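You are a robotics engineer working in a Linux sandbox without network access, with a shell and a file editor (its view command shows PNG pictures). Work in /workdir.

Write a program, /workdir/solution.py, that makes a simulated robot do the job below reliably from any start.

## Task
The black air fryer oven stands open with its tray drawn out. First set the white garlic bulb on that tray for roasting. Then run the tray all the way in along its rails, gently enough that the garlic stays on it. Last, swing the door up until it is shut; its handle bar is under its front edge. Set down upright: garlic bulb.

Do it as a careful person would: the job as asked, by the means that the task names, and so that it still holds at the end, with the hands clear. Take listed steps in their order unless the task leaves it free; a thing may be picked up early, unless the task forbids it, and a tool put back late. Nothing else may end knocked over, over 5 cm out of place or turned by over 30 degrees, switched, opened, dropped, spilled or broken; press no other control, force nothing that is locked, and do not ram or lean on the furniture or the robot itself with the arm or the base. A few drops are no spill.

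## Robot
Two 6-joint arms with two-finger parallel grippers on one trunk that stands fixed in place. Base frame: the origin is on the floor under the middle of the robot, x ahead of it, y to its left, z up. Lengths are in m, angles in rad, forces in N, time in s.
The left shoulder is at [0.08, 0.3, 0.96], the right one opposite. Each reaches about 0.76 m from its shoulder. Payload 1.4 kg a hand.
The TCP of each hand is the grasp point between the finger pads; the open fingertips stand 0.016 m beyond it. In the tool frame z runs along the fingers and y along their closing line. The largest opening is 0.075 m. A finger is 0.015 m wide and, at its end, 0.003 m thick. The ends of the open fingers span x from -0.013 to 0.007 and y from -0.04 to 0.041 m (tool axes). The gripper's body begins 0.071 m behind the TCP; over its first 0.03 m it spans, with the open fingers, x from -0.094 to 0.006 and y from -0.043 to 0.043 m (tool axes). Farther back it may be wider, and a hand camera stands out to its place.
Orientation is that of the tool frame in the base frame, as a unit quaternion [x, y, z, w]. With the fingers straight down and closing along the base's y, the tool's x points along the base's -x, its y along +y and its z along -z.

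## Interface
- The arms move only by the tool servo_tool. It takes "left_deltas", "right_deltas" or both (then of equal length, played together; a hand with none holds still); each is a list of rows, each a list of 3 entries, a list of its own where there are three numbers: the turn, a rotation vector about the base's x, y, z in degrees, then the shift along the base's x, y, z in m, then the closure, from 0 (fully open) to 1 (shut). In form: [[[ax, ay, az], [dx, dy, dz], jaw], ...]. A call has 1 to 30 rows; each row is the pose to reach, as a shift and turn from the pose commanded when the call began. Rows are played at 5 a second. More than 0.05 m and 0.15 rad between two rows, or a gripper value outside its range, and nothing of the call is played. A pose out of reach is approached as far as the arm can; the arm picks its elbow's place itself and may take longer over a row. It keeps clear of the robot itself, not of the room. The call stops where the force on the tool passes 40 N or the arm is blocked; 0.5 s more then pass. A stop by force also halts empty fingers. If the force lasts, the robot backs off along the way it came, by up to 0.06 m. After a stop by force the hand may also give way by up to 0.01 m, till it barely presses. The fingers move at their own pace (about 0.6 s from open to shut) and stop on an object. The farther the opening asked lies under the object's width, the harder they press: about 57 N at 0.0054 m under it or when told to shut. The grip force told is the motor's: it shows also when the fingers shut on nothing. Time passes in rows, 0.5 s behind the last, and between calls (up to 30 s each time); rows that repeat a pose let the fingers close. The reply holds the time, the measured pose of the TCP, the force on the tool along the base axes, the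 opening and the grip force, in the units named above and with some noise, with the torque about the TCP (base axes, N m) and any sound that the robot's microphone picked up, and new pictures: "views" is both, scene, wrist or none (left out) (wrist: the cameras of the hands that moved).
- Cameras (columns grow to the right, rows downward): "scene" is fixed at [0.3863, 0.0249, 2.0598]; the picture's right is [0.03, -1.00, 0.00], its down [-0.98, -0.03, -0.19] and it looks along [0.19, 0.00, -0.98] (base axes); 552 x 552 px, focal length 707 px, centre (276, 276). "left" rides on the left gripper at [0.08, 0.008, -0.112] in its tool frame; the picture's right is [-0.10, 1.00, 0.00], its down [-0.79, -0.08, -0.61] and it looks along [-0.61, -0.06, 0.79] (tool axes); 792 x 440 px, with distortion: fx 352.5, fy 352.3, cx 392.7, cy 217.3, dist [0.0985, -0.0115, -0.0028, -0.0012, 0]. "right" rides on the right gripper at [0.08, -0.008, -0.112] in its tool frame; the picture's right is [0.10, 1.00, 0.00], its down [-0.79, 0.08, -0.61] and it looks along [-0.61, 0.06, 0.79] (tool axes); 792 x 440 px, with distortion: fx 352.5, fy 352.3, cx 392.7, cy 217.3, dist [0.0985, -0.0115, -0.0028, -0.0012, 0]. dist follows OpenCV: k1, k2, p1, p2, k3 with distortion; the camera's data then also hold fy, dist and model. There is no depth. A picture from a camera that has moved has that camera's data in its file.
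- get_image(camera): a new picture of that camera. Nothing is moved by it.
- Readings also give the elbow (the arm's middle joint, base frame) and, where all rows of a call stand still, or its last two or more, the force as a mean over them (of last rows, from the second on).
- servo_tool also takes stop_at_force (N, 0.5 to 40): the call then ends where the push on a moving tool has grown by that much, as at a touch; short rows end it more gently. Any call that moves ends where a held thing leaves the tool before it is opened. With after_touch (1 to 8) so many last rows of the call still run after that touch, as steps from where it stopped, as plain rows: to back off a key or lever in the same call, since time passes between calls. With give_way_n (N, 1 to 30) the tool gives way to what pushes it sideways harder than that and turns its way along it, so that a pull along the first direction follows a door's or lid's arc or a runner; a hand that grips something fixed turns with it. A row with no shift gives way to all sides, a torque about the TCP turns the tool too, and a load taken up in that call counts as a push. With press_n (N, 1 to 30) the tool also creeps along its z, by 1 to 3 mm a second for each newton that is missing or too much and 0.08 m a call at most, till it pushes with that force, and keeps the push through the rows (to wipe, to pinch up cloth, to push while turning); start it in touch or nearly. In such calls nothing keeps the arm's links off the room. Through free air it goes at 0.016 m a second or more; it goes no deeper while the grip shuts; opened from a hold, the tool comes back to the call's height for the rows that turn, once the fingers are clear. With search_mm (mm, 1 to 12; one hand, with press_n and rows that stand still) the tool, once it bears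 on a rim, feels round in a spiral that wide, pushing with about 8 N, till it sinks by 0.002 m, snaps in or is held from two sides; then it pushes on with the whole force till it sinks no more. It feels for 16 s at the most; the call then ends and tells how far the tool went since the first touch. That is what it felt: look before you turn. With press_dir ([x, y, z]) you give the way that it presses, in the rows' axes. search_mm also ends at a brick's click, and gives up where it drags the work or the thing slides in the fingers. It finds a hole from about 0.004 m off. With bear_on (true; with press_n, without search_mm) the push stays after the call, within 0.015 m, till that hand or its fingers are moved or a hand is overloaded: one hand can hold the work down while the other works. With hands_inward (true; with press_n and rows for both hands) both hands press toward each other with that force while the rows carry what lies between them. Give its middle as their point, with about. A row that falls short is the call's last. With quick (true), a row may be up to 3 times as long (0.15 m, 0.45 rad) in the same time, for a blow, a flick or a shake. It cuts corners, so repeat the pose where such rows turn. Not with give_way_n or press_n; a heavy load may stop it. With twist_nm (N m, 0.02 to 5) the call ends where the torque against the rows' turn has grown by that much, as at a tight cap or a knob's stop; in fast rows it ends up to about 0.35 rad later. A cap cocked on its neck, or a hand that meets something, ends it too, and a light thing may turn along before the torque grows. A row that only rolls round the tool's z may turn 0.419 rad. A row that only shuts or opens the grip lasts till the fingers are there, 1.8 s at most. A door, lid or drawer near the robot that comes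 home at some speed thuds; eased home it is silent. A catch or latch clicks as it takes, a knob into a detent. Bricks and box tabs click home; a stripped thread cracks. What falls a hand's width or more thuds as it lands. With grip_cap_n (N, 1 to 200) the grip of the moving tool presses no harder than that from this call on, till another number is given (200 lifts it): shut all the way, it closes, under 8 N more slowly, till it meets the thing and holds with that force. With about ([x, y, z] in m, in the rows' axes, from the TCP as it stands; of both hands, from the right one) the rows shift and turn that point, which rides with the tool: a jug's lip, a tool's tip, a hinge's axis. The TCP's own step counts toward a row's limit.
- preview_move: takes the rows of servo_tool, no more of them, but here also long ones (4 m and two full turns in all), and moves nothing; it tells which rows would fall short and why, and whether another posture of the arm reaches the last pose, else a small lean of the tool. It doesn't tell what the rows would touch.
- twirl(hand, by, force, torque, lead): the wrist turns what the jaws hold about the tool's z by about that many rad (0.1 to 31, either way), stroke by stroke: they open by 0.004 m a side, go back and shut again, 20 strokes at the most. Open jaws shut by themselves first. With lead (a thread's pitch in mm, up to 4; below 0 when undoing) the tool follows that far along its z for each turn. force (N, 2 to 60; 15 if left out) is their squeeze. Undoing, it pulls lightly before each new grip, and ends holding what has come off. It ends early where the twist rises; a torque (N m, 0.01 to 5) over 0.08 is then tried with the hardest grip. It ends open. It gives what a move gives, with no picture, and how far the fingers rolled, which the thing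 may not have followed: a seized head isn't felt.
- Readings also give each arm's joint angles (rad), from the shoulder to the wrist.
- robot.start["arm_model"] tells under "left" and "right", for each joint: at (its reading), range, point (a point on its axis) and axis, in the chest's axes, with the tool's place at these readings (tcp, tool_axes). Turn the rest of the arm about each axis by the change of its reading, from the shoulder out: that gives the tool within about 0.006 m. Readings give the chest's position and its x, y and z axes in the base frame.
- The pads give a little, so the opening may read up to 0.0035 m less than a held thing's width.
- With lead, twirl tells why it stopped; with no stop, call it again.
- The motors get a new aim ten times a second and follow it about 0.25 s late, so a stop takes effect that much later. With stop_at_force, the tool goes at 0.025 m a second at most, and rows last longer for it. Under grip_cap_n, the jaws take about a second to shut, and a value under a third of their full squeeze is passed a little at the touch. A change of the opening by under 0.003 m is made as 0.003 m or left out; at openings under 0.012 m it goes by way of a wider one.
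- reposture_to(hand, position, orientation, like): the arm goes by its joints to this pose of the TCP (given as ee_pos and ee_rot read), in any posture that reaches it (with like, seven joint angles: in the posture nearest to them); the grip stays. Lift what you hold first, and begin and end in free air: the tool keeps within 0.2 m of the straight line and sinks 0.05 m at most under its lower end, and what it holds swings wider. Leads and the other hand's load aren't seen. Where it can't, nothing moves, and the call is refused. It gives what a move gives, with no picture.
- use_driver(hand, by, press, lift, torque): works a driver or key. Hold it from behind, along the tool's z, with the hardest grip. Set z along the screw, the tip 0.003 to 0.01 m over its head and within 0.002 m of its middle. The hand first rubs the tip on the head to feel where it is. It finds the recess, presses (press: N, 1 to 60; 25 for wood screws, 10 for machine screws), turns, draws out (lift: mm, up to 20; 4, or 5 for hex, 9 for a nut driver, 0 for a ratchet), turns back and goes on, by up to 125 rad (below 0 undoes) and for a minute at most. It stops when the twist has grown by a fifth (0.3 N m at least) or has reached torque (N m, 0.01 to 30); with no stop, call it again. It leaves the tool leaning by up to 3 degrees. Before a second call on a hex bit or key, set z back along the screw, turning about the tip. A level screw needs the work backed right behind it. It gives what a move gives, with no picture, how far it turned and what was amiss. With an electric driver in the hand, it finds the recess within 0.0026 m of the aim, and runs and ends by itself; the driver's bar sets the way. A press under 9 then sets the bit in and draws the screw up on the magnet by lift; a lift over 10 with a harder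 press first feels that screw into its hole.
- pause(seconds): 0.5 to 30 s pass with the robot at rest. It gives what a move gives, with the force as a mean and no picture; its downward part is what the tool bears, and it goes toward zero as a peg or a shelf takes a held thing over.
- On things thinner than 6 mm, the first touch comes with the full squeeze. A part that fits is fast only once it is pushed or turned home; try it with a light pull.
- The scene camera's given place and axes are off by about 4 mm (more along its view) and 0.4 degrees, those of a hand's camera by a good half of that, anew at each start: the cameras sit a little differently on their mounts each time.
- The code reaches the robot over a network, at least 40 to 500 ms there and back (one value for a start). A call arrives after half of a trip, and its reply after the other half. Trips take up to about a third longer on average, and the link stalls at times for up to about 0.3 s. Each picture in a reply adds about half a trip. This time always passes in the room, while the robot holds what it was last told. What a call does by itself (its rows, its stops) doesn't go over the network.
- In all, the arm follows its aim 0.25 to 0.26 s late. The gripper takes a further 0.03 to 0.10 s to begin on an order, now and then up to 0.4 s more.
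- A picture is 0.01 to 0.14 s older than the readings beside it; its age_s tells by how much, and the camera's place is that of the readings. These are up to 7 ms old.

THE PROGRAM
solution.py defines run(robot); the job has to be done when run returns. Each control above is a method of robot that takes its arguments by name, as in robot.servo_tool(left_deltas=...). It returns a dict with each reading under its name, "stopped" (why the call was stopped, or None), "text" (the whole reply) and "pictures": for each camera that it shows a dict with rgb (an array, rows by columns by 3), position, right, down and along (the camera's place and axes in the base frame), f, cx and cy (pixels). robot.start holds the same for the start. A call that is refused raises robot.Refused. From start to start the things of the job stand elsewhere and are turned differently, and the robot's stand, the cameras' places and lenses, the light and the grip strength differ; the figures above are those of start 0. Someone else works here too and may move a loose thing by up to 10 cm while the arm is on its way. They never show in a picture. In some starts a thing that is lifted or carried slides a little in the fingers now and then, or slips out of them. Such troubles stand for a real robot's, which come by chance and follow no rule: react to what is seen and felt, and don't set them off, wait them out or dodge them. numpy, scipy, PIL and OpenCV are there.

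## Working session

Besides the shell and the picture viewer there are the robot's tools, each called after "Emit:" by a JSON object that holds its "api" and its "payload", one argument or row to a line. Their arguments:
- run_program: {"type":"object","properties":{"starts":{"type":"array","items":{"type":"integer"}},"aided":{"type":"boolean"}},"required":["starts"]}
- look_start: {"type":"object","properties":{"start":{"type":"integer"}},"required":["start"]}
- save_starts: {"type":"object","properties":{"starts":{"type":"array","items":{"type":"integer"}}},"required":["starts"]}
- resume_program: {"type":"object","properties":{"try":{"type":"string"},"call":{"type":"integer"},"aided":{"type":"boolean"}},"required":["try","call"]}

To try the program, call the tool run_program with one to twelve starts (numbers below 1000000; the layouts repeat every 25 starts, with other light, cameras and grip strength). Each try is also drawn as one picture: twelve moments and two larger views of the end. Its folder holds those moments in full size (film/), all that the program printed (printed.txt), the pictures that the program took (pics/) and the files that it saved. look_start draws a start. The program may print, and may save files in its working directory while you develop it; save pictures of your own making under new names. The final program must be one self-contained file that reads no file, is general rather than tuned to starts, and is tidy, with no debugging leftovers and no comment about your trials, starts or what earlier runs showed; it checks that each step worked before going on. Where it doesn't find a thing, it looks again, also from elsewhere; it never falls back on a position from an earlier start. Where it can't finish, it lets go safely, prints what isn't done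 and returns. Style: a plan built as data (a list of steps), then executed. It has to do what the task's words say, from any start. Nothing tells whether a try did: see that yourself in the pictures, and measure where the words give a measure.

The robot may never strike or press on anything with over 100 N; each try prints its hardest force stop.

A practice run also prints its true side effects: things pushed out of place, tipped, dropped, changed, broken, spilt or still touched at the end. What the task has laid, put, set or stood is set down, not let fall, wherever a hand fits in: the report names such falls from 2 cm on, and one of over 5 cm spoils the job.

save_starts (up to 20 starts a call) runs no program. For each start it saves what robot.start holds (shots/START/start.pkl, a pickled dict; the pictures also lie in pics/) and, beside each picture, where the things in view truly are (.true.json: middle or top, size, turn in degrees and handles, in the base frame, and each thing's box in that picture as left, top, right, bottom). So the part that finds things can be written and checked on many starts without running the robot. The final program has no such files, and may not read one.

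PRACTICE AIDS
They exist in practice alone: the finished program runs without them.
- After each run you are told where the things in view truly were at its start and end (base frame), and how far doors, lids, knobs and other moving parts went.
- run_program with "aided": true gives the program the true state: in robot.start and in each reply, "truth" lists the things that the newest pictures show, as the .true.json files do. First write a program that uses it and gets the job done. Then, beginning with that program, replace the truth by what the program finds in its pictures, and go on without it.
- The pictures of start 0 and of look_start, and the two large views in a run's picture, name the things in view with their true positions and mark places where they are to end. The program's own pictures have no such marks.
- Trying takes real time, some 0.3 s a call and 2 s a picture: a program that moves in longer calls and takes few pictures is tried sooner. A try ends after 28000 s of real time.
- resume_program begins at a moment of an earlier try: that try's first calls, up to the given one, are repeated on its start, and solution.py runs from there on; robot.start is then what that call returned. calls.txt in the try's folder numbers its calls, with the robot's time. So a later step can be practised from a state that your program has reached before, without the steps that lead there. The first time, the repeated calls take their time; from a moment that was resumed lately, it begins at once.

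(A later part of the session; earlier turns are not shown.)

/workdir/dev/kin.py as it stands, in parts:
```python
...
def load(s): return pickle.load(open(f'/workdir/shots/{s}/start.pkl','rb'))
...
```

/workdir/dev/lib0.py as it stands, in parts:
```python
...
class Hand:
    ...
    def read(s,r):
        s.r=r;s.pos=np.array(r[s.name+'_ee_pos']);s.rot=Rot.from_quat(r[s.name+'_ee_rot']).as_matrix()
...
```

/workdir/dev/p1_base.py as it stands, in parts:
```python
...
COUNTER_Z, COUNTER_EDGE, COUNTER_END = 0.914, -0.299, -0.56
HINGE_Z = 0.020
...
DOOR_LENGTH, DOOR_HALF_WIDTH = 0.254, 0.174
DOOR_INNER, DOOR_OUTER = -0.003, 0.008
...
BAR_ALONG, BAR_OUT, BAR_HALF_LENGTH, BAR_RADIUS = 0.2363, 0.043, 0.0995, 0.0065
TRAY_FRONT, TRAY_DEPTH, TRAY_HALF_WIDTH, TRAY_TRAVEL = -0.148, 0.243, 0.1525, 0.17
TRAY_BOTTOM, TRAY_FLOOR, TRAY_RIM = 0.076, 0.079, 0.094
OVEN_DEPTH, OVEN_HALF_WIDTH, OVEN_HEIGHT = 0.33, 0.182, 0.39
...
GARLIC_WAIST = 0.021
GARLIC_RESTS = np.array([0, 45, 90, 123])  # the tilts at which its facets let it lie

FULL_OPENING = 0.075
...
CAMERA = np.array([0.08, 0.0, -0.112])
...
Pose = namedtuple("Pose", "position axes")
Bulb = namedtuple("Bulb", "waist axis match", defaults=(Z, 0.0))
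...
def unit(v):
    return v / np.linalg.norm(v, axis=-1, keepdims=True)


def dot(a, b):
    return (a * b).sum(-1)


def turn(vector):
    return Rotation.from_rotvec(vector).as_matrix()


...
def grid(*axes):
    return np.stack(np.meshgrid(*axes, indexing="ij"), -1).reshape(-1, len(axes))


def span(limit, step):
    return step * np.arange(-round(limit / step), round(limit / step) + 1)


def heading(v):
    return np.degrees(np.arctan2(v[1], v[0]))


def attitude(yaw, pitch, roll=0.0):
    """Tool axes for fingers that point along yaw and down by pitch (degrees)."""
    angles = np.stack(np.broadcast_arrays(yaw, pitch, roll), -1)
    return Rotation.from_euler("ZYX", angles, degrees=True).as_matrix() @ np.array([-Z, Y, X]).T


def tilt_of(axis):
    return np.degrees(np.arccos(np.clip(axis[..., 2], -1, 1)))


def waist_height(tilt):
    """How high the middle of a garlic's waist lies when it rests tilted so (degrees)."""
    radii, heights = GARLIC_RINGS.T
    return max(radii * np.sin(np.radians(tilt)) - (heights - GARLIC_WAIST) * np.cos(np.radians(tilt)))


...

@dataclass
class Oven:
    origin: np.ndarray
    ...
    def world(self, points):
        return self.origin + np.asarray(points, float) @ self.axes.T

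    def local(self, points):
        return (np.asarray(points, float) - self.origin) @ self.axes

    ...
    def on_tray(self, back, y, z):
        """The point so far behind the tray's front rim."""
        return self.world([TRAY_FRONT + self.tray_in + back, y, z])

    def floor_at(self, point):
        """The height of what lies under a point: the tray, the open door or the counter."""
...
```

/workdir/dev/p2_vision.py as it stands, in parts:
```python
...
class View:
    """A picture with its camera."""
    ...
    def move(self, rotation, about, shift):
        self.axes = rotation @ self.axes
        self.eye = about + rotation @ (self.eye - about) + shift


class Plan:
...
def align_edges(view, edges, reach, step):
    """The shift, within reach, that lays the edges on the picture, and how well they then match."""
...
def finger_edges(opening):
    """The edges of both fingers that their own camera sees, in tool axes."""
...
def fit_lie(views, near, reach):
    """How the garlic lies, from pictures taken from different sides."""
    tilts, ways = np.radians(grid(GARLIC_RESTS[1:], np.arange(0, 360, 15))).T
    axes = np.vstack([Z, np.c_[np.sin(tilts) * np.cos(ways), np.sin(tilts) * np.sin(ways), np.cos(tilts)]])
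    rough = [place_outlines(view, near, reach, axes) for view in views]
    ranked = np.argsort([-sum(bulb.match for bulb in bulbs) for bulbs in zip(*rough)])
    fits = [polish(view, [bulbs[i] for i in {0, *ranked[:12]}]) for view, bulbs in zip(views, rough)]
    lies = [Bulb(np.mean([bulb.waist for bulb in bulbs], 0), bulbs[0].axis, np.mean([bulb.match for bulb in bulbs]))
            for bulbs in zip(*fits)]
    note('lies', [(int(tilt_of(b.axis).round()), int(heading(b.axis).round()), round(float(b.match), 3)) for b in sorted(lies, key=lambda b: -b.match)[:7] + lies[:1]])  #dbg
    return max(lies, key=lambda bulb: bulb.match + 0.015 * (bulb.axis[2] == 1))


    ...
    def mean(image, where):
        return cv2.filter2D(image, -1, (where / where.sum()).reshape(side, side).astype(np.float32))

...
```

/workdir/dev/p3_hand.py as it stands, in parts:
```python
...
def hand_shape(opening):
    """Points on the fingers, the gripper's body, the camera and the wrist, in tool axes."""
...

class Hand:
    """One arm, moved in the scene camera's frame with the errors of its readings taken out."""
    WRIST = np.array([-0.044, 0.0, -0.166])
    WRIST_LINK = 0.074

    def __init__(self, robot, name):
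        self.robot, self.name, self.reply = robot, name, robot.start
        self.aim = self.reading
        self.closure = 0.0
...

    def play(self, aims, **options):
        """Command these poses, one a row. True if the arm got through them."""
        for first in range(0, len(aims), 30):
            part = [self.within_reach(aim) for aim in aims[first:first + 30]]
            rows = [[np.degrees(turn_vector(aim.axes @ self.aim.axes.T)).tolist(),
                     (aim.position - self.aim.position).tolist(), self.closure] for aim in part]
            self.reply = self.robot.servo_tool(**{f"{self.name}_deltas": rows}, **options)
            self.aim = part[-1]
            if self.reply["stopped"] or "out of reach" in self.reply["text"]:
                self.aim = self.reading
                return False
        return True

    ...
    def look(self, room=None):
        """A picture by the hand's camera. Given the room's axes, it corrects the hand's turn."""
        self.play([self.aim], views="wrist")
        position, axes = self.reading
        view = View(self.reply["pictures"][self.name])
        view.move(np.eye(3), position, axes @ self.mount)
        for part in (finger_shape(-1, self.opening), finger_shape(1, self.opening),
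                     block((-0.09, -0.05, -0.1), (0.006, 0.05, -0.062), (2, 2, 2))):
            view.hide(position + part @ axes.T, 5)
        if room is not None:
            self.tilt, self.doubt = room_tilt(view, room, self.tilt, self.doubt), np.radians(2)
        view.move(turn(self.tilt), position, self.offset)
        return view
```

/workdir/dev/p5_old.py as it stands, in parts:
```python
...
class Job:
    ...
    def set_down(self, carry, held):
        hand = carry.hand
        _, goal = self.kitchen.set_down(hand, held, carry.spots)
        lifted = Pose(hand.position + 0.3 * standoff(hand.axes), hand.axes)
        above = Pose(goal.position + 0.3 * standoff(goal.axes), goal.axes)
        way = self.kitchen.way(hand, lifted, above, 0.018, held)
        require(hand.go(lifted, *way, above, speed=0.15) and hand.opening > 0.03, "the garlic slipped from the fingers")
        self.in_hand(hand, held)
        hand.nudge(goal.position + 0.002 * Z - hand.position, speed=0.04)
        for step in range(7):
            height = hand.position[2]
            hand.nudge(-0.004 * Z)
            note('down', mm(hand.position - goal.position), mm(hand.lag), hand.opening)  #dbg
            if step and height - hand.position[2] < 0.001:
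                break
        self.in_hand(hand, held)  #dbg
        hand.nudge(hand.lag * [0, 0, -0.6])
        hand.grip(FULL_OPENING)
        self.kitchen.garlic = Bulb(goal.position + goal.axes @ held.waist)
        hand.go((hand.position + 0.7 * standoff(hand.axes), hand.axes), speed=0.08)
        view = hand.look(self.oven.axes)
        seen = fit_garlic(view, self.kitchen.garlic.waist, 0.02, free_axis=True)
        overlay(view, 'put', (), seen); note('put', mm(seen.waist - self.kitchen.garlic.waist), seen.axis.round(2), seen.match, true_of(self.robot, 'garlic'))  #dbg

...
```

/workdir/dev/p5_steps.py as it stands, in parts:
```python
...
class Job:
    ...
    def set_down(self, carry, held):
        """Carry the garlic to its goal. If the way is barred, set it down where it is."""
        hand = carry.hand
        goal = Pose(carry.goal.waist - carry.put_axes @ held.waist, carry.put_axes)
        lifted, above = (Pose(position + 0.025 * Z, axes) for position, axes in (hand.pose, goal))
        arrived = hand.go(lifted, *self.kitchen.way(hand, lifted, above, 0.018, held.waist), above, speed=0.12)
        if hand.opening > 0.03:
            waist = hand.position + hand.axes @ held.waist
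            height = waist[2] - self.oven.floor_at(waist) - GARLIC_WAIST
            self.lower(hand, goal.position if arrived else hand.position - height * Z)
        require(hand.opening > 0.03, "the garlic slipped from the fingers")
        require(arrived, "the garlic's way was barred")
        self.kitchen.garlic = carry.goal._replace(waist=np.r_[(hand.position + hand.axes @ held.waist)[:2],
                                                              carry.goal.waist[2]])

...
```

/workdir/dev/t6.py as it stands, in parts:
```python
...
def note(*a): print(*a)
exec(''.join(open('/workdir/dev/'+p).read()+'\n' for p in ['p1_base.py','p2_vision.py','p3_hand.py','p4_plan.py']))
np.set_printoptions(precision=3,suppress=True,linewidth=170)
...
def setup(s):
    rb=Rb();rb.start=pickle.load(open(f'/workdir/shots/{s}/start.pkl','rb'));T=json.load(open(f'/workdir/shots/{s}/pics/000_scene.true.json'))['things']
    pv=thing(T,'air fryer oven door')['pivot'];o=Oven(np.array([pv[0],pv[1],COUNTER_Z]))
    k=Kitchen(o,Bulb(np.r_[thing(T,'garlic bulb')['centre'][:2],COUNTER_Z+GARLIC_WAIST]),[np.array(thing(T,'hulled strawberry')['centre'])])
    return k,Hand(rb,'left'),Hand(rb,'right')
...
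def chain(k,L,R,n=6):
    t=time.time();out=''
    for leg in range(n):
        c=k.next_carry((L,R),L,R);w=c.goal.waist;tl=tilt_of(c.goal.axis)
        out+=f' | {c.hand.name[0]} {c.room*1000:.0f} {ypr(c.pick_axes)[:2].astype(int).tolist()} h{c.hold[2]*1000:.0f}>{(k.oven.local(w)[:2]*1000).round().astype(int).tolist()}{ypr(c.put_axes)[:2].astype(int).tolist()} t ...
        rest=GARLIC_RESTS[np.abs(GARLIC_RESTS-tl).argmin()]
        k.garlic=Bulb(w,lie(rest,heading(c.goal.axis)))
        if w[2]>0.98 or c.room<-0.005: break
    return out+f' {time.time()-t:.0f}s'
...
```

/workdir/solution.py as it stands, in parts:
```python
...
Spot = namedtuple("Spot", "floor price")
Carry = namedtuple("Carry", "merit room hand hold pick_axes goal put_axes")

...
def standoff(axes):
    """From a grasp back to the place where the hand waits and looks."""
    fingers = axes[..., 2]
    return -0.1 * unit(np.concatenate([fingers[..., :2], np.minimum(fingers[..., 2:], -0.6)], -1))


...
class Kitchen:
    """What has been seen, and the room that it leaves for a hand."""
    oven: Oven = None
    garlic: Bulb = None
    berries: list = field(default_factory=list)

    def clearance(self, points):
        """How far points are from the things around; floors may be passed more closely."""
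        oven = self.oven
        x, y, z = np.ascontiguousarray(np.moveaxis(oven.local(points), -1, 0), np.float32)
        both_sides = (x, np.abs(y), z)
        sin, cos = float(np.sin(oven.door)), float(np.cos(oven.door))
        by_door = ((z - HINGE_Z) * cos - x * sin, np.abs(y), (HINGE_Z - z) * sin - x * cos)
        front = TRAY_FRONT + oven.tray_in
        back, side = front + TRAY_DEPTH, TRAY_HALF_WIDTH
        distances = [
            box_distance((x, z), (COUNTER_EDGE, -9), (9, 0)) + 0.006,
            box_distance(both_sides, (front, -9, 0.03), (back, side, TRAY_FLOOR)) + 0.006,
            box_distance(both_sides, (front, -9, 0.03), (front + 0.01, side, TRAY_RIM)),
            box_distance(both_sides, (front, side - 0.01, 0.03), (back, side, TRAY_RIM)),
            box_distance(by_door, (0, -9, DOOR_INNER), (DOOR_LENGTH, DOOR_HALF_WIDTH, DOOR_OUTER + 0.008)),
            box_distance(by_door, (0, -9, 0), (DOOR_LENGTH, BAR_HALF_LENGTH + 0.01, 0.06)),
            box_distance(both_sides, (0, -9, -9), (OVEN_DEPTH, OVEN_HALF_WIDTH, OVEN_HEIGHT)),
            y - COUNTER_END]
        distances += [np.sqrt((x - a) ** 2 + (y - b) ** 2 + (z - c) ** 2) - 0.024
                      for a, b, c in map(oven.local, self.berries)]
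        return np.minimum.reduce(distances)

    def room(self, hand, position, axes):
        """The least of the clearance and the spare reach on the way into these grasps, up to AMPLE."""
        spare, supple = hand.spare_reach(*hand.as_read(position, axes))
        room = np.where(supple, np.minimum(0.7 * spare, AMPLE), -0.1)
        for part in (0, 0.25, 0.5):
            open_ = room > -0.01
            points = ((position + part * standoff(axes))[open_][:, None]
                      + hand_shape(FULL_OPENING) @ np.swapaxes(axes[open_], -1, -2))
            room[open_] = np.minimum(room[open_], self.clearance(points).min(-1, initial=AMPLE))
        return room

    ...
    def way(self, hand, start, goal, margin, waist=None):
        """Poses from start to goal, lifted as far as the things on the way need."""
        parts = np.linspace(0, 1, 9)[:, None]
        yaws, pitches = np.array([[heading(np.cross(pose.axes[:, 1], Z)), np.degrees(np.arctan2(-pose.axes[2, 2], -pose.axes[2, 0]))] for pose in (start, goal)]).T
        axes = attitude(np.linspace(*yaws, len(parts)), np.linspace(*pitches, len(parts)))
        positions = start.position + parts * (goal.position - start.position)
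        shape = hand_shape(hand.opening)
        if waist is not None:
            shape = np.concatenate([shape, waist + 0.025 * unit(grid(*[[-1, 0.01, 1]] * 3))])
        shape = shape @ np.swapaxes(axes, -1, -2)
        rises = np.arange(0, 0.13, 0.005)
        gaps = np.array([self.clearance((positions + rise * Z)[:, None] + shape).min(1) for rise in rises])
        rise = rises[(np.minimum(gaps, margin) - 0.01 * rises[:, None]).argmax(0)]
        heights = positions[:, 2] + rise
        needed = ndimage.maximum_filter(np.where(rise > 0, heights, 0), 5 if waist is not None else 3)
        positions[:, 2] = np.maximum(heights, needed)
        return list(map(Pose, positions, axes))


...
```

```bash
cd /workdir/dev; python3 - <<'E'
s=open('p3_hand.py').read()
a=s.index('class Hand:'); b=s.index('    def play(')
s=s[:a]+'''def posture_axes(angles):
    """The tool's axes at the arm's angles that Hand.posture gives."""
    way, forearm, bend, swing, roll = np.moveaxis(angles, -1, 0)
    wrist = Rotation.from_euler("YZX", np.stack([forearm + bend, swing, roll], -1), degrees=True).as_matrix()
    return turn(np.radians(way)[..., None] * Z) @ wrist @ attitude(0, 0)


class Hand:
    """One arm, moved in the scene camera's frame with the errors of its readings taken out."""
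    WRIST = np.array([-0.044, 0.0, -0.166])
    WRIST_LINK = 0.074
    LIMITS = np.array([[-140, -180, -69, -72, -114], [140, 180, 98, 72, 114]])

    def __init__(self, robot, name):
        self.robot, self.name, self.reply = robot, name, robot.start
        self.aim = self.reading
        self.closure = 0.0
        self.tilt, self.offset, self.doubt = np.zeros(3), np.zeros(3), np.radians(3.5)
        joints = np.array(robot.start["arm_model"][name]["point"]) + robot.start["chest position"]
        self.column = np.r_[joints[0, :2], joints[1, 2]]
        self.shoulder_out = np.linalg.norm(joints[1] - self.column)
        self.length = np.linalg.norm(joints[3] - joints[1]) + np.linalg.norm(joints[4] - joints[3])
        view = View(robot.start["pictures"][name])
        view.move(self.aim.axes.T, self.aim.position, -self.aim.position)
        self.mount = -align_edges(view, finger_edges(self.opening), (0.007, 0.007, 0.009), 0.001)[0]

    @property
    def reading(self):
        return Pose(np.array(self.reply[f"{self.name}_ee_pos"]),
                    Rotation.from_quat(self.reply[f"{self.name}_ee_rot"]).as_matrix())

    @property
    def axes(self):
        return turn(self.tilt) @ self.reading.axes

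    @property
    def position(self):
        return self.reading.position + self.offset + (self.reading.axes - self.axes) @ self.WRIST

    @property
    def pose(self):
        return Pose(self.position, self.axes)

    @property
    def lag(self):
        return self.aim.position - self.reading.position

    @property
    def opening(self):
        return self.reply[f"{self.name}_gripper_width"]

    def as_read(self, position, axes):
        read_axes = turn(-self.tilt) @ axes
        return Pose(position - self.offset - (read_axes - axes) @ self.WRIST, read_axes)

    def posture(self, position, axes):
        """How much farther the arm could stretch at these commands, and its angles in degrees:
        its heading, the forearm's pitch, and the wrist's bend, swing and roll."""
        wrist = position + axes @ self.WRIST - self.column
        outward = unit(wrist * [1, 1, 0])
        side, fingers = np.cross(Z, outward), axes[..., 2]
        link = unit(fingers - side * dot(side, fingers)[..., None])
        under = np.cross(side, link)
        arm = wrist - self.WRIST_LINK * link - self.shoulder_out * outward
        stretch = np.linalg.norm(arm, axis=-1)
        forearm = np.arccos(np.minimum(stretch / self.length, 1)) - np.arcsin(arm[..., 2] / stretch)
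        angles = [np.arctan2(outward[..., 1], outward[..., 0]), forearm,
                  np.arctan2(-link[..., 2], dot(link, outward)) - forearm, np.arcsin(dot(side, fingers)),
                  np.arctan2(-dot(axes[..., 1], under), dot(axes[..., 0], under))]
        return self.length - stretch, np.degrees(np.stack(angles, -1))

    def spare_reach(self, position, axes):
        """How much farther the arm could stretch at these poses; far below zero where the wrist can't bend so."""
        spare, angles = self.posture(*self.as_read(position, axes))
        return np.where(((self.LIMITS[0] < angles) & (angles < self.LIMITS[1])).all(-1), spare, -1.0)

    def within_reach(self, aim):
        position, axes = aim
        for _ in range(4):
            spare, angles = self.posture(position, axes)
            axes = posture_axes(np.clip(angles, *self.LIMITS))
            position = position - max(0.004 - spare, 0) * unit((position - self.column) * [1, 1, 0])
        return Pose(position, axes)

'''+s[b:]
s=s.replace("view.move(turn(self.tilt), position, self.offset)","view.move(turn(self.tilt), position, self.position - position)")
open('p3_hand.py','w').write(s)

s=open('p1_base.py').read()
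s=s.replace("GARLIC_RESTS = np.array([0, 45, 90, 123])  # the tilts at which its facets let it lie","GARLIC_TIPPED = 123  # degrees from upright, when it lies on its side and stem")
s=s.replace('''def tilt_of(axis):''','''def tipped_axis(way):
    """The axis of a garlic that lies with its stem along this heading (degrees)."""
    return attitude(way, GARLIC_TIPPED - 90)[..., 2]


def tilt_of(axis):''')
open('p1_base.py','w').write(s)

s=open('p2_vision.py').read()
s=s.replace('''    tilts, ways = np.radians(grid(GARLIC_RESTS[1:], np.arange(0, 360, 15))).T
    axes = np.vstack([Z, np.c_[np.sin(tilts) * np.cos(ways), np.sin(tilts) * np.sin(ways), np.cos(tilts)]])
''','''    axes = np.vstack([Z, tipped_axis(np.arange(0, 360, 8))])
''')
s=s.replace("ranked[:12]","ranked[:9]")
s=s.replace("bulbs[0].axis, np.mean([bulb.match for bulb in bulbs]))","bulbs[0].axis, gmean([bulb.match for bulb in bulbs]))") if 0 else s
open('p2_vision.py','w').write(s)
E
cat > p4_plan.py <<'E'
# ---------------------------------------------------------------- planning

PUT_PITCHES = np.r_[0:24:4.0, 24:46:2.0, 46:90:4.0]
PICK_PITCHES = np.r_[24:46:2.0, 46:134:4.0]
# Where the garlic's waist may lie in the hand. The shallower holds let the camera
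# clear the counter with a flatter hand, which reaches farther.
HOLDS = np.array([[-0.002, 0, 0.005], [0.003, 0, 0.008], [0.006, 0, 0.011]])
# Moves are rated by the room (m) that they leave, less prices for what else is wrong with them.
AMPLE, SCANT = 0.014, 0.006

Spot = namedtuple("Spot", "floor axis price")
Carry = namedtuple("Carry", "merit room hand hold pick_axes goal put_axes")


def box_distance(coordinates, low, high):
    beyond = [np.maximum(a - values, values - b) for values, a, b in zip(coordinates, low, high)]
    return np.sqrt(sum(np.maximum(part, 0) ** 2 for part in beyond)) + np.minimum(np.maximum.reduce(beyond), 0)


def standoff(axes):
    """From a grasp back to the place where the hand waits and looks."""
    fingers = axes[..., 2]
    return -0.1 * unit(np.concatenate([fingers[..., :2], np.minimum(fingers[..., 2:], -0.6)], -1))


def merit_of(room):
    return room + 3 * np.minimum(room - SCANT, 0)


@dataclass
class Kitchen:
    """What has been seen, and the room that it leaves for a hand."""
    oven: Oven = None
    garlic: Bulb = None
    berries: list = field(default_factory=list)

    def clearance(self, points):
        """How far points are from the things around; floors may be passed more closely."""
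        oven = self.oven
        x, y, z = np.ascontiguousarray(np.moveaxis(oven.local(points), -1, 0), np.float32)
        both_sides = (x, np.abs(y), z)
        sin, cos = float(np.sin(oven.door)), float(np.cos(oven.door))
        by_door = ((z - HINGE_Z) * cos - x * sin, np.abs(y), (HINGE_Z - z) * sin - x * cos)
        front = TRAY_FRONT + oven.tray_in
        back, side = front + TRAY_DEPTH, TRAY_HALF_WIDTH
        distances = [
            box_distance((x, z), (COUNTER_EDGE, -9), (9, 0)) + 0.006,
            box_distance(both_sides, (front, -9, 0.03), (back, side, TRAY_FLOOR)) + 0.006,
            box_distance(both_sides, (front, -9, 0.03), (front + 0.01, side, TRAY_RIM)),
            box_distance(both_sides, (front, side - 0.01, 0.03), (back, side, TRAY_RIM)),
            box_distance(by_door, (0, -9, DOOR_INNER), (DOOR_LENGTH, DOOR_HALF_WIDTH, DOOR_OUTER + 0.008)),
            box_distance(by_door, (0, -9, 0), (DOOR_LENGTH, BAR_HALF_LENGTH + 0.01, 0.06)),
            box_distance(both_sides, (0, -9, -9), (OVEN_DEPTH, OVEN_HALF_WIDTH, OVEN_HEIGHT)),
            y - COUNTER_END]
        distances += [np.sqrt((x - a) ** 2 + (y - b) ** 2 + (z - c) ** 2) - 0.024
                      for a, b, c in map(oven.local, self.berries)]
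        return np.minimum.reduce(distances)

    def room(self, hand, position, axes):
        """The least of the clearance and the spare reach on the way into these grasps, up to AMPLE."""
        room = np.minimum(0.7 * hand.spare_reach(position, axes), AMPLE)
        for part in (0, 0.25, 0.5):
            open_ = room > -0.01
            points = ((position + part * standoff(axes))[open_][:, None]
                      + hand_shape(FULL_OPENING) @ np.swapaxes(axes[open_], -1, -2))
            room[open_] = np.minimum(room[open_], self.clearance(points).min(-1, initial=AMPLE))
        return room

    def grasps(self, hand, waist, pitches, yaws, holds=HOLDS):
        """Tool axes at these pitches and yaws off the arm's heading; for each hold, their room and merit."""
        pitch, yaw = grid(pitches, yaws).T
        axes = attitude(heading(waist - hand.column) + yaw, pitch)
        room = np.array([self.room(hand, waist - axes @ hold, axes) for hold in holds])
        return axes, room, merit_of(room) - 2e-5 * (np.abs(yaw) + np.abs(pitch - 42))

    def tray_spots(self):
        return [Spot(self.oven.on_tray(back, y, TRAY_FLOOR), Z, 0.03 * np.hypot(back - 0.1, 0.5 * y))
                for back, y in product((0.052, 0.065, 0.08, 0.095), span(0.1, 0.05))]

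    def counter_floors(self):
        """The free places on the counter beside the door, a safe way from its edge."""
        around = 0.035 * attitude(np.arange(0, 360, 30), 0)[..., 2] + 0.035 * Z
        floors = self.oven.world(grid(COUNTER_EDGE + np.arange(0.07, 0.14, 0.02), np.arange(-0.45, -0.24, 0.02), [0]))
        return [floor for floor in floors if self.clearance(floor + around).min() > 0.02]

    def relay_spots(self, left):
        """Where the left hand, which reaches the tray best, can take over the upright garlic."""
        spots = []
        for floor in self.counter_floors():
            merit = self.grasps(left, floor + GARLIC_WAIST * Z, [34, 40], span(36, 12), HOLDS[:1])[2]
            spots.append(Spot(floor, Z, -merit.reshape(2, -1).max(1).mean() - 0.03 * self.oven.local(floor)[0]))
        return cheapest(spots, 0.008)

    def righting_spots(self, right):
        """Where and how a tipped garlic has to lie for the right hand to reach over it and turn it upright."""
        spots = []
        for floor, side in product(self.counter_floors(), (-1, 1)):
            yaws = side * np.array([104, 110, 116])
            merit = self.grasps(right, floor + GARLIC_WAIST * Z, [110, 118, 126], yaws, HOLDS[:1])[2]
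            axis = tipped_axis(heading(floor - right.column) + yaws[1])
            spots.append(Spot(floor, axis, -np.maximum(merit, -0.02).mean()))
        return cheapest(spots, 0.02)

    def best_carry(self, hand, spots):
        """The grasp and the spot that leave the most room, and the garlic most nearly as it is wanted there."""
        best = Carry(-np.inf, -np.inf, hand, *[None] * 4)
        pick_axes, pick_room, pick_merit = self.grasps(hand, self.garlic.waist, PICK_PITCHES, span(128, 8))
        held = self.garlic.axis @ pick_axes
        pick_merit = pick_merit - 0.02 * held[:, 1] ** 2 - 0.003 * np.arange(len(HOLDS))[:, None]
        picks = np.flatnonzero(pick_room.max(0) > -0.03)
        for floor, axis, price in spots if len(picks) else ():
            yaws = span(45, 9) if axis is Z else span(96, 8)
            put_axes, put_room, put_merit = self.grasps(hand, floor + GARLIC_WAIST * Z, PUT_PITCHES, yaws)
            lies = np.einsum("jab,ib->ija", put_axes, held[picks])
            lean = np.abs(tilt_of(lies) - tilt_of(axis))
            astray = np.degrees(np.arccos(np.clip(lies @ axis, -1, 1)))
            wrong = 1e-4 * astray + 3e-4 * lean + 0.004 * np.maximum(lean - 18, 0) + price + AMPLE
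            merit = pick_merit[:, picks, None] + put_merit[:, None] - wrong
            hold, pick, put = np.unravel_index(merit.argmax(), merit.shape)
            if merit.max() > best.merit:
                goal = Bulb(floor + waist_height(tilt_of(lies[pick, put])) * Z, lies[pick, put])
                best = Carry(merit.max(), min(pick_room[hold, picks[pick]], put_room[hold, put]),
                             hand, HOLDS[hold], pick_axes[picks[pick]], goal, put_axes[put])
        return best

    def next_carry(self, hands, left, right):
        """Onto the tray if that can be done well at once; else a step toward it, on the counter."""
        def best(spots):
            return max((self.best_carry(hand, spots) for hand in hands), key=lambda carry: carry.merit)

        carries, relays = [], self.relay_spots(left)
        if tilt_of(self.garlic.axis) > 90:
            carries = [best(relays), best(self.righting_spots(right))]
        else:
            carries = [best(self.tray_spots())]
            if all(np.linalg.norm((spot.floor - self.garlic.waist)[:2]) > 0.02 for spot in relays[:2]):
                carries.append(best(relays))
        return max(carries, key=lambda carry: carry.merit)

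    def lookouts(self, hand):
        """How well the hand's camera can see the garlic from two sides, and the two poses for that."""
        waist = self.garlic.waist
        yaws = heading(waist - hand.column) + span(72, 8)
        axes = attitude(yaws, 45)
        positions = waist + 0.06 * Z - 0.11 * attitude(yaws, 0)[..., 2]
        shape = positions[:, None] + hand_shape(FULL_OPENING) @ np.swapaxes(axes, -1, -2)
        sight_lines = np.linspace(waist, positions + axes @ CAMERA, 12)[3:]
        usable = np.flatnonzero((hand.spare_reach(positions, axes) > 0.01) & (self.clearance(shape).min(1) > 0.02)
                                & (self.clearance(sight_lines).min(0) > 0.015))
        pairs = [(-abs(yaws[b] - yaws[a] - 72) - 0.1 * abs(a + b + 1 - len(yaws)), a, b)
                 for a, b in product(usable, usable) if a <= b]
        merit, *pair = max(pairs, default=[-np.inf])
        return merit, [Pose(positions[i], axes[i]) for i in pair]

    def way(self, hand, start, goal, margin, held=None):
        """Poses from start to goal, lifted as far as the things on the way need."""
        positions = np.linspace(start.position, goal.position, 13)
        axes = posture_axes(np.linspace(hand.posture(*start)[1], hand.posture(*goal)[1], len(positions)))
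        shape = hand_shape(hand.opening)
        if held:
            shape = np.concatenate([shape, held.waist + 0.025 * unit(grid(*[[-1, 0.01, 1]] * 3))])
        shape = shape @ np.swapaxes(axes, -1, -2)
        rises = np.arange(0, 0.13, 0.005)
        gaps = np.array([self.clearance((positions + rise * Z)[:, None] + shape).min(1) for rise in rises])
        rise = rises[(np.minimum(gaps, margin) - 0.01 * rises[:, None]).argmax(0)]
        heights = positions[:, 2] + rise
        needed = ndimage.maximum_filter(np.where(rise > 0, heights, 0), 5)
        positions[:, 2] = np.maximum(heights, needed)
        return list(map(Pose, positions, axes))
E
python3 - <<'E'
s=open('/workdir/dev/p4_plan.py').read()
s=s.replace('''@dataclass
class Kitchen:''','''def cheapest(spots, least_price):
    spots = sorted(spots, key=lambda spot: spot.price)[:8]
    return [spot._replace(price=least_price + spot.price - spots[0].price) for spot in spots]


@dataclass
class Kitchen:''')
s=s.replace("carries, relays = [], self.relay_spots(left)","relays = self.relay_spots(left)")
open('/workdir/dev/p4_plan.py','w').write(s)
s=open('/workdir/dev/t6.py').read()
s=s.replace("rest=GARLIC_RESTS[np.abs(GARLIC_RESTS-tl).argmin()]","rest=0 if tl<33 else 123")
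s=s.replace("t{tl:.0f}'","t{tl:.0f}'+(f'@{heading(c.goal.axis):.0f}' if tl>33 else '')")
s=s.replace("c=k.next_carry((L,R),L,R);","c=k.next_carry((L,R),L,R)\n        if c.goal is None: return out+' NONE'\n        ")
open('/workdir/dev/t6.py','w').write(s)
s=open('/workdir/dev/p5_steps.py').read()
s=s.replace("0.018, held.waist)","0.018, held)")
open('/workdir/dev/p5_steps.py','w').write(s)
E
cat > t8.py <<'E'
from t6 import *
L_=pickle.load(open('/workdir/runs/011_start1/log.pkl','rb'))
k,L,R=setup(1);E=[]
for n,kw,r in L_[1:200:6]:
    R.reply=r;sp,a=R.posture(*R.reading);q=np.degrees(r['right_joint angles'])
    E.append([a[0]-q[0],a[2]-q[4],abs(a[3])-abs(q[5]-90),abs(a[4])-abs(q[6]),np.abs(posture_axes(a)-R.reading.axes).max()])
print(np.min(E,0),np.max(E,0))
E
python3 t8.py; python3 t6.py
```

```text
[-0.115 13.899 -0.221 -0.191  0.   ] [ 0.033 17.699  0.095  0.133  0.   ]
0  | r 14 [48, 42] h5>[-209, -270][22, 42] t0 | l 14 [-14, 34] h5>[-83, 50][-7, 34] t0 1s
1  | r 14 [5, 42] h5>[-209, -270][22, 42] t0 | l 14 [-14, 34] h5>[-83, 50][-7, 34] t0 1s
2  | r 14 [13, 42] h5>[-229, -270][17, 42] t0 | l 14 [-19, 32] h5>[-96, 50][-12, 34] t2 1s
3  | r 14 [17, 42] h5>[-229, -270][17, 42] t0 | l 14 [-19, 32] h5>[-96, 50][-12, 34] t2 1s
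4  | l 13 [-26, 24] h5>[-68, 50][-7, 32] t8 1s
5  | r 14 [9, 42] h5>[-209, -270][22, 42] t0 | l 14 [-14, 34] h5>[-83, 50][-7, 34] t0 1s
6  | r 11 [11, 38] h5>[-229, -270][17, 38] t0 | l 14 [-19, 32] h5>[-96, 50][-12, 34] t2 1s
7  | r 14 [18, 42] h5>[-229, -270][17, 42] t0 | l 14 [-19, 32] h5>[-96, 50][-12, 34] t2 1s
8  | r 14 [14, 42] h5>[-209, -270][22, 42] t0 | l 14 [-14, 34] h5>[-83, 50][-7, 34] t0 1s
9  | r 14 [5, 42] h5>[-229, -270][17, 42] t0 | l 14 [-19, 32] h5>[-96, 50][-12, 34] t2 1s
10  | r 14 [17, 42] h5>[-209, -270][22, 42] t0 | l 14 [-14, 34] h5>[-83, 50][-7, 34] t0 1s
11  | r 14 [16, 42] h5>[-229, -290][17, 42] t0 | l 14 [-47, 34] h5>[-53, 0][-16, 34] t0 1s
12  | r 14 [16, 42] h5>[-209, -270][22, 42] t0 | l 14 [-14, 34] h5>[-83, 50][-7, 34] t0 1s
13  | r 14 [52, 40] h5>[-96, -50][16, 36] t4 1s
14  | r 14 [4, 42] h5>[-209, -270][22, 42] t0 | l 14 [-14, 34] h5>[-83, 50][-7, 34] t0 1s
15  | r 14 [9, 42] h5>[-209, -270][22, 42] t0 | l 14 [-14, 34] h5>[-83, 50][-7, 34] t0 1s
16  | r 14 [8, 42] h5>[-229, -290][17, 42] t0 | l 14 [-47, 34] h5>[-53, 0][-16, 34] t0 1s
17  | r 14 [7, 42] h5>[-229, -270][17, 42] t0 | l 14 [-19, 32] h5>[-96, 50][-12, 34] t2 1s
18  | r 14 [4, 40] h5>[-209, -270][22, 40] t0 | l 14 [-14, 34] h5>[-83, 50][-7, 34] t0 1s
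19  | r -0 [6, 30] h11>[-209, -270][22, 30] t0 | l 14 [-14, 34] h5>[-83, 50][-7, 34] t0 1s
20  | l 14 [-41, 34] h5>[-83, 50][-7, 34] t0 0s
21  | r 14 [12, 42] h5>[-229, -250][14, 42] t0 | l 12 [-13, 24] h5>[-96, 50][-16, 34] t10 1s
22  | r 14 [2, 40] h5>[-209, -270][22, 40] t0 | l 14 [-14, 34] h5>[-83, 50][-7, 34] t0 1s
23  | r 9 [9, 38] h5>[-209, -270][22, 38] t0 | l 14 [-14, 34] h5>[-83, 50][-7, 34] t0 1s
24  | r 14 [10, 42] h5>[-229, -270][17, 42] t0 | l 14 [-19, 32] h5>[-96, 50][-12, 34] t2 1s
```

```bash
cd /workdir/dev; nproc; cat > t9.py <<'E'
from t6 import *
from multiprocessing import Pool
def one(a):
    s,xy,h=a
    k,L,R=setup(s);p=k.oven.world([*xy,0]) if xy else k.garlic.waist.copy();p[2]=k.oven.floor_at(p)+waist_height(123)
    k.garlic=Bulb(p,tipped_axis(h));return f'{s} {xy} {h}'+chain(k,L,R).replace(' | l 14 [-14, 34] h5>[-83, 50][-7, 34] t0',' T').replace(' | l 14 [-19, 32] h5>[-96, 50][-12, 34] t2',' T').replace(' h5','').replace(', ',',')
A=[(s,xy,h) for s,xy in [(1,None),(1,(-0.21,-0.27)),(4,(-0.22,-0.204)),(2,(-0.175,-0.1)),(2,(-0.08,0.0))] for h in range(0,360,45)]
with Pool(4) as P:
    for o in P.imap(one,A): print(o)
E
OMP_NUM_THREADS=1 OPENBLAS_NUM_THREADS=1 python3 t9.py
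```

```text
2
1 None 0 | r 14 [-11,50]>[-229,-370][52,54] t127@63 | r 14 [52,62]>[-229,-370][68,62] t123@79 | r 14 [68,62]>[-229,-370][68,62] t123@79 | r 14 [68,62]>[-229,-370][68,62] t123@79 | r 14 [68,62]>[-229,-370][68,62] t123@79 | r 14 [68,62]>[-229,-370][68,62] t123@79 10s
1 None 45 | r 14 [21,50]>[-229,-370][52,54] t127@76 | r 14 [68,62]>[-229,-370][68,62] t123@76 | r 14 [68,62]>[-229,-370][68,62] t123@76 | r 14 [68,62]>[-229,-370][68,62] t123@76 | r 14 [68,62]>[-229,-370][68,62] t123@76 | r 14 [68,62]>[-229,-370][68,62] t123@76 9s
1 None 90 | r 14 [-43,38]>[-229,-370][-12,38] t123@120 | r 14 [-56,54]>[-209,-270][22,4] t3 T 4s
1 None 135 | r 14 [-35,42]>[-229,-370][-44,42] t123@125 | r 14 [-56,54]>[-209,-270][22,4] t2 T 4s
1 None 180 | r 14 [5,42]>[-229,-370][-52,42] t123@122 | r 14 [-56,54]>[-209,-270][22,4] t1 T 4s
1 None 225 | r 14 [21,42]>[-229,-370][-60,42] t123@143 | r 14 [-48,54]>[-209,-270][22,4] t10 T 4s
1 None 270 | r 14 [21,42]>[-229,-370][-60,42] t123@-172 | r 14 [4,42]>[-229,-370][-60,42] t123@124 | r 14 [-56,54]>[-209,-270][22,4] t1 T 5s
1 None 315 | r 14 [-43,38]>[-229,-370][4,38] t123@1 | r 14 [-4,62]>[-229,-370][68,62] t123@73 | r 14 [60,62]>[-229,-370][68,62] t123@81 | r 14 [68,62]>[-229,-370][68,62] t123@81 | r 14 [68,62]>[-229,-370][68,62] t123@81 | r 14 [68,62]>[-229,-370][68,62] t123@81 10s
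1 (-0.21, -0.27) 0 | r 14 [-10,58]>[-229,-370][60,58] t123@70 | r 14 [60,62]>[-229,-370][68,62] t123@78 | r 14 [68,62]>[-229,-370][68,62] t123@78 | r 14 [68,62]>[-229,-370][68,62] t123@78 | r 14 [68,62]>[-229,-370][68,62] t123@78 | r 14 [68,62]>[-229,-370][68,62] t123@78 10s
1 (-0.21, -0.27) 45 | r 14 [30,62]>[-229,-370][68,62] t123@83 | r 14 [-60,42]>[-229,-370][-20,42] t123@123 | r 14 [-56,54]>[-209,-270][22,4] t1 T 6s
1 (-0.21, -0.27) 90 | r 14 [70,54]>[-229,-370][52,54] t123@72 | r 14 [60,62]>[-229,-370][68,62] t123@80 | r 14 [68,62]>[-229,-370][68,62] t123@80 | r 14 [68,62]>[-229,-370][68,62] t123@80 | r 14 [68,62]>[-229,-370][68,62] t123@80 | r 14 [68,62]>[-229,-370][68,62] t123@80 10s
1 (-0.21, -0.27) 135 | r 14 [-34,42]>[-229,-370][-44,42] t123@125 | r 14 [-56,54]>[-209,-270][22,4] t2 T 4s
1 (-0.21, -0.27) 180 | r 14 [6,42]>[-229,-370][-52,42] t123@122 | r 14 [-56,54]>[-209,-270][22,4] t2 T 5s
1 (-0.21, -0.27) 225 | r 14 [46,42]>[-229,-370][-60,42] t123@119 | r 14 [-64,54]>[-209,-270][22,4] t3 T 4s
1 (-0.21, -0.27) 270 | r 14 [82,54]>[-209,-270][22,4] t7 T 3s
1 (-0.21, -0.27) 315 | r 14 [-26,54]>[-229,-370][52,54] t123@33 | r 14 [28,66]>[-229,-370][68,66] t123@73 | r 14 [60,62]>[-229,-370][68,62] t123@81 | r 14 [68,62]>[-229,-370][68,62] t123@81 | r 14 [68,62]>[-229,-370][68,62] t123@81 | r 14 [68,62]>[-229,-370][68,62] t123@81 10s
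4 (-0.22, -0.204) 0 | r 14 [84,40]>[-229,-450][-70,58] t123@-166 | r 14 [10,42]>[-229,-430][-67,42] t123@117 | r 14 [-63,54]>[-209,-270][22,4] t1 T 7s
4 (-0.22, -0.204) 45 | r 14 [76,42]>[-229,-370][36,42] t123@4 | r 14 [-4,62]>[-229,-370][68,62] t123@76 | r 14 [68,62]>[-229,-370][68,62] t123@76 | r 14 [68,62]>[-229,-370][68,62] t123@76 | r 14 [68,62]>[-229,-370][68,62] t123@76 | r 14 [68,62]>[-229,-370][68,62] t123@76 11s
4 (-0.22, -0.204) 90 | r 14 [76,42]>[-229,-370][36,42] t123@49 | r 14 [36,62]>[-229,-370][68,62] t123@81 | r 14 [68,62]>[-229,-370][68,62] t123@81 | r 14 [68,62]>[-229,-370][68,62] t123@81 | r 14 [68,62]>[-229,-370][68,62] t123@81 | r 14 [68,62]>[-229,-370][68,62] t123@81 11s
4 (-0.22, -0.204) 135 | r 14 [84,40]>[-229,-370][36,40] t123@86 | r 14 [-60,42]>[-229,-450][-30,42] t123@117 | r 14 [-66,54]>[-209,-270][22,4] t2 T 6s
4 (-0.22, -0.204) 180 | r 14 [76,42]>[-229,-410][15,42] t123@119 | r 14 [-61,54]>[-209,-270][22,4] t1 T 4s
4 (-0.22, -0.204) 225 | r 14 [76,42]>[-229,-450][-38,42] t123@111 | r 14 [-66,50]>[-209,-270][22,8] t3 T 5s
4 (-0.22, -0.204) 270 | r 14 [88,50]>[-209,-270][22,8] t2 T 3s
4 (-0.22, -0.204) 315 | r 14 [84,40]>[-229,-450][-70,40] t123@161 | r 14 [-14,42]>[-229,-430][-59,42] t123@115 | r 14 [-63,54]>[-209,-270][22,4] t2 T 6s
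2 (-0.175, -0.1) 0 | r 14 [-1,24]>[-229,-350][32,24] t123@33 | r 14 [24,54]>[-229,-350][80,54] t123@89 | r 14 [-64,42]>[-229,-390][-36,42] t123@117 | r 14 [-64,50]>[-229,-270][17,8] t1 T 8s
2 (-0.175, -0.1) 45 | r 11 [7,36]>[-229,-350][40,36] t123@78 | r 14 [64,54]>[-229,-350][80,54] t123@94 | r 14 [-68,58]>[-229,-270][17,0] t15 | l 13 [-27,34]>[-96,50][-12,34] t0 6s
2 (-0.175, -0.1) 90 | r 14 [-1,24]>[-229,-390][20,28] t123@113 | r 14 [-64,50]>[-229,-270][17,8] t2 T 5s
2 (-0.175, -0.1) 135 | r 14 [-1,24]>[-229,-390][-20,24] t123@116 | r 14 [-64,54]>[-229,-270][17,4] t1 T 4s
2 (-0.175, -0.1) 180 | l 13 [-3,24]>[-229,-330][-46,24] t123@137 | r 14 [-49,50]>[-229,-270][17,8] t6 | l 13 [-27,34]>[-96,50][-12,34] t0 5s
2 (-0.175, -0.1) 225 | r 11 [7,36]>[-229,-290][47,36] t123@-95 | r 14 [83,54]>[-229,-270][17,4] t2 T 5s
2 (-0.175, -0.1) 270 | r 14 [-1,24]>[-229,-290][-1,32] t123@-95 | r 14 [83,54]>[-229,-270][17,4] t2 T 4s
2 (-0.175, -0.1) 315 | l 12 [-3,32]>[-229,-290][-52,32] t123@-94 | r 14 [83,54]>[-229,-270][17,4] t3 T 4s
2 (-0.08, 0.0) 0 | l 9 [0,30]>[-229,-290][-52,32] t125@-52 | r 14 [-49,54]>[-229,-350][80,54] t123@77 | r 14 [64,54]>[-229,-350][80,54] t123@93 | r 14 [-68,58]>[-229,-270][17,0] t16 | l 13 [-27,34]>[-96,50][-12,34] t0 8s
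2 (-0.08, 0.0) 45 | l 9 [0,30]>[-229,-330][-46,26] t120@-3 | r 14 [-13,54]>[-229,-350][80,54] t123@90 | r 14 [-68,50]>[-229,-270][17,4] t18 | l 13 [-27,34]>[-96,50][-12,34] t0 5s
2 (-0.08, 0.0) 90 | l 8 [-40,28]>[-229,-330][-38,24] t126@89 | r 14 [-61,42]>[-229,-390][-36,42] t123@114 | r 14 [-64,50]>[-229,-270][17,8] t1 T 6s
2 (-0.08, 0.0) 135 | l 12 [-32,28] h8>[-229,-330][-46,26] t125@120 | r 14 [-57,50]>[-229,-270][17,8] t2 T 4s
2 (-0.08, 0.0) 180 | l 9 [0,30]>[-229,-330][-46,26] t127@133 | r 14 [-49,58]>[-229,-270][17,0] t3 T 4s
2 (-0.08, 0.0) 225 | l 9 [0,30]>[-229,-330][-46,26] t126@-180 | r 14 [3,42]>[-229,-390][-60,42] t123@117 | r 14 [-64,50]>[-229,-270][17,8] t2 T 5s
2 (-0.08, 0.0) 270 | l 9 [-32,30]>[-229,-290][-36,30] t123@-94 | r 14 [83,54]>[-229,-270][17,4] t2 T 4s
2 (-0.08, 0.0) 315 | l 10 [-24,30]>[-229,-290][-52,32] t125@-74 | r 14 [91,54]>[-229,-270][17,4] t13 | l 13 [-27,34]>[-96,50][-12,34] t0 3s
```

```bash
cd /workdir/dev; sed -i 's/0.02 \* held\[:, 1\] \*\* 2/0.006 * held[:, 1] ** 2/; s/wrong = 1e-4 \* astray + 3e-4 \* lean/wrong = 2e-4 * (astray + lean)/' p4_plan.py; sed -i 's/Pool(4)/Pool(2)/' t9.py; OMP_NUM_THREADS=1 OPENBLAS_NUM_THREADS=1 python3 t9.py
```

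```text
1 None 0 | r 14 [-43,38]>[-229,-370][52,54] t134@104 | r 14 [-64,54]>[-209,-270][22,4] t10 T 2s
1 None 45 | r 14 [-19,46]>[-229,-370][52,54] t126@120 | r 14 [-56,54]>[-209,-270][22,4] t3 T 2s
1 None 90 | r 14 [-35,42]>[-229,-370][-4,42] t123@120 | r 14 [-56,54]>[-209,-270][22,4] t3 T 2s
1 None 135 | r 14 [-27,42]>[-229,-370][-36,42] t123@125 | r 14 [-56,54]>[-209,-270][22,4] t2 T 2s
1 None 180 | r 14 [5,42]>[-229,-370][-52,42] t123@122 | r 14 [-56,54]>[-209,-270][22,4] t1 T 2s
1 None 225 | r 14 [21,42]>[-229,-370][-60,42] t123@143 | r 14 [-48,54]>[-209,-270][22,4] t10 T 2s
1 None 270 | r 14 [21,42]>[-229,-370][-60,42] t123@-172 | r 14 [4,42]>[-229,-370][-60,42] t123@124 | r 14 [-56,54]>[-209,-270][22,4] t1 T 3s
1 None 315 | r 14 [-43,38]>[-229,-370][52,54] t139@49 | r 14 [-4,62]>[-229,-370][68,62] t123@121 | r 14 [-56,54]>[-209,-270][22,4] t3 T 3s
1 (-0.21, -0.27) 0 | r 14 [-26,54]>[-229,-370][68,62] t130@97 | r 14 [-64,54]>[-209,-270][22,4] t16 T 2s
1 (-0.21, -0.27) 45 | r 14 [-2,58]>[-229,-370][68,62] t126@117 | r 14 [-64,54]>[-209,-270][22,4] t2 T 2s
1 (-0.21, -0.27) 90 | r 14 [-34,42]>[-229,-370][-4,42] t123@120 | r 14 [-56,54]>[-209,-270][22,4] t3 T 2s
1 (-0.21, -0.27) 135 | r 14 [-26,42]>[-229,-370][-36,42] t123@125 | r 14 [-56,54]>[-209,-270][22,4] t2 T 2s
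1 (-0.21, -0.27) 180 | r 14 [14,42]>[-229,-370][-44,42] t123@122 | r 14 [-56,54]>[-209,-270][22,4] t2 T 2s
1 (-0.21, -0.27) 225 | r 14 [46,42]>[-229,-370][-60,42] t123@119 | r 14 [-64,54]>[-209,-270][22,4] t3 T 2s
1 (-0.21, -0.27) 270 | r 14 [82,54]>[-209,-270][22,4] t7 T 1s
1 (-0.21, -0.27) 315 | r 14 [-34,46]>[-229,-370][68,62] t139@54 | r 14 [4,62]>[-229,-370][68,62] t123@118 | r 14 [-64,54]>[-209,-270][22,4] t2 T 3s
4 (-0.22, -0.204) 0 | r 14 [88,50]>[-229,-390][57,70] t107@119 | r 14 [-59,54]>[-209,-270][22,4] t3 T 2s
4 (-0.22, -0.204) 45 | r 14 [88,50]>[-229,-370][52,54] t136@108 | r 14 [-64,54]>[-209,-270][22,4] t6 T 2s
4 (-0.22, -0.204) 90 | r 14 [76,44]>[-229,-370][68,62] t140@86 | r 14 [-60,42]>[-229,-450][-30,42] t123@116 | r 14 [-66,54]>[-209,-270][22,4] t2 T 3s
4 (-0.22, -0.204) 135 | r 14 [76,44]>[-229,-370][52,54] t128@117 | r 14 [-64,54]>[-209,-270][22,4] t1 T 2s
4 (-0.22, -0.204) 180 | r 14 [76,42]>[-229,-430][13,40] t123@115 | r 14 [-63,54]>[-209,-270][22,4] t2 T 2s
4 (-0.22, -0.204) 225 | r 14 [76,42]>[-229,-450][-38,42] t123@111 | r 14 [-66,50]>[-209,-270][22,8] t3 T 2s
4 (-0.22, -0.204) 270 | r 14 [88,50]>[-209,-270][22,8] t2 T 1s
4 (-0.22, -0.204) 315 | r 14 [84,40]>[-229,-450][-70,40] t123@161 | r 14 [-6,42]>[-229,-450][-54,42] t123@113 | r 14 [-66,54]>[-209,-270][22,4] t2 T 3s
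2 (-0.175, -0.1) 0 | l 12 [5,32]>[-229,-290][-52,32] t123@-57 | r 14 [87,42]>[-229,-290][47,42] t123@-97 | r 14 [83,54]>[-229,-270][17,4] t1 T 3s
2 (-0.175, -0.1) 45 | r 12 [-1,34]>[-229,-330][59,44] t130@110 | r 14 [-65,54]>[-229,-270][17,4] t4 | l 13 [-27,34]>[-96,50][-12,34] t0 2s
2 (-0.175, -0.1) 90 | r 14 [-1,24]>[-229,-390][20,28] t123@113 | r 14 [-64,50]>[-229,-270][17,8] t2 T 2s
2 (-0.175, -0.1) 135 | r 14 [-1,24]>[-229,-390][-20,24] t123@116 | r 14 [-64,54]>[-229,-270][17,4] t1 T 2s
2 (-0.175, -0.1) 180 | l 13 [5,26]>[-229,-330][-46,26] t123@129 | r 14 [-49,50]>[-229,-270][17,8] t2 T 2s
2 (-0.175, -0.1) 225 | r 14 [-1,24]>[-229,-290][39,24] t123@-95 | r 14 [83,54]>[-229,-270][17,4] t2 T 2s
2 (-0.175, -0.1) 270 | r 14 [-1,24]>[-229,-290][-1,32] t123@-95 | r 14 [83,54]>[-229,-270][17,4] t2 T 2s
2 (-0.175, -0.1) 315 | l 12 [-3,32]>[-229,-290][-52,32] t123@-94 | r 14 [83,54]>[-229,-270][17,4] t3 T 2s
2 (-0.08, 0.0) 0 | l 9 [0,30]>[-229,-290][-52,32] t125@-52 | r 14 [-17,42]>[-229,-290][-57,42] t123@-92 | r 14 [91,54]>[-229,-270][17,4] t3 T 3s
2 (-0.08, 0.0) 45 | l 12 [-32,28] h8>[-229,-330][-22,20] t121@50 | r 14 [11,54]>[-229,-350][80,54] t123@119 | r 14 [-60,50]>[-229,-270][17,8] t1 T 2s
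2 (-0.08, 0.0) 90 | l 8 [-40,28]>[-229,-330][-22,20] t128@103 | r 14 [-65,58]>[-229,-270][17,0] t10 | l 13 [-27,34]>[-96,50][-12,34] t0 2s
2 (-0.08, 0.0) 135 | l 10 [-24,30]>[-229,-330][-46,26] t127@111 | r 14 [-65,58]>[-229,-270][17,0] t3 T 2s
2 (-0.08, 0.0) 180 | l 9 [0,30]>[-229,-330][-46,26] t127@133 | r 14 [-49,58]>[-229,-270][17,0] t3 T 2s
2 (-0.08, 0.0) 225 | l 10 [-24,30]>[-229,-290][-4,4] t128@-97 | r 14 [83,54]>[-229,-270][17,4] t1 T 2s
2 (-0.08, 0.0) 270 | l 10 [-24,30]>[-229,-290][-28,30] t123@-94 | r 14 [83,54]>[-229,-270][17,4] t2 T 2s
2 (-0.08, 0.0) 315 | l 9 [-8,30]>[-229,-290][-52,32] t125@-90 | r 14 [91,54]>[-229,-270][17,4] t1 T 2s
```

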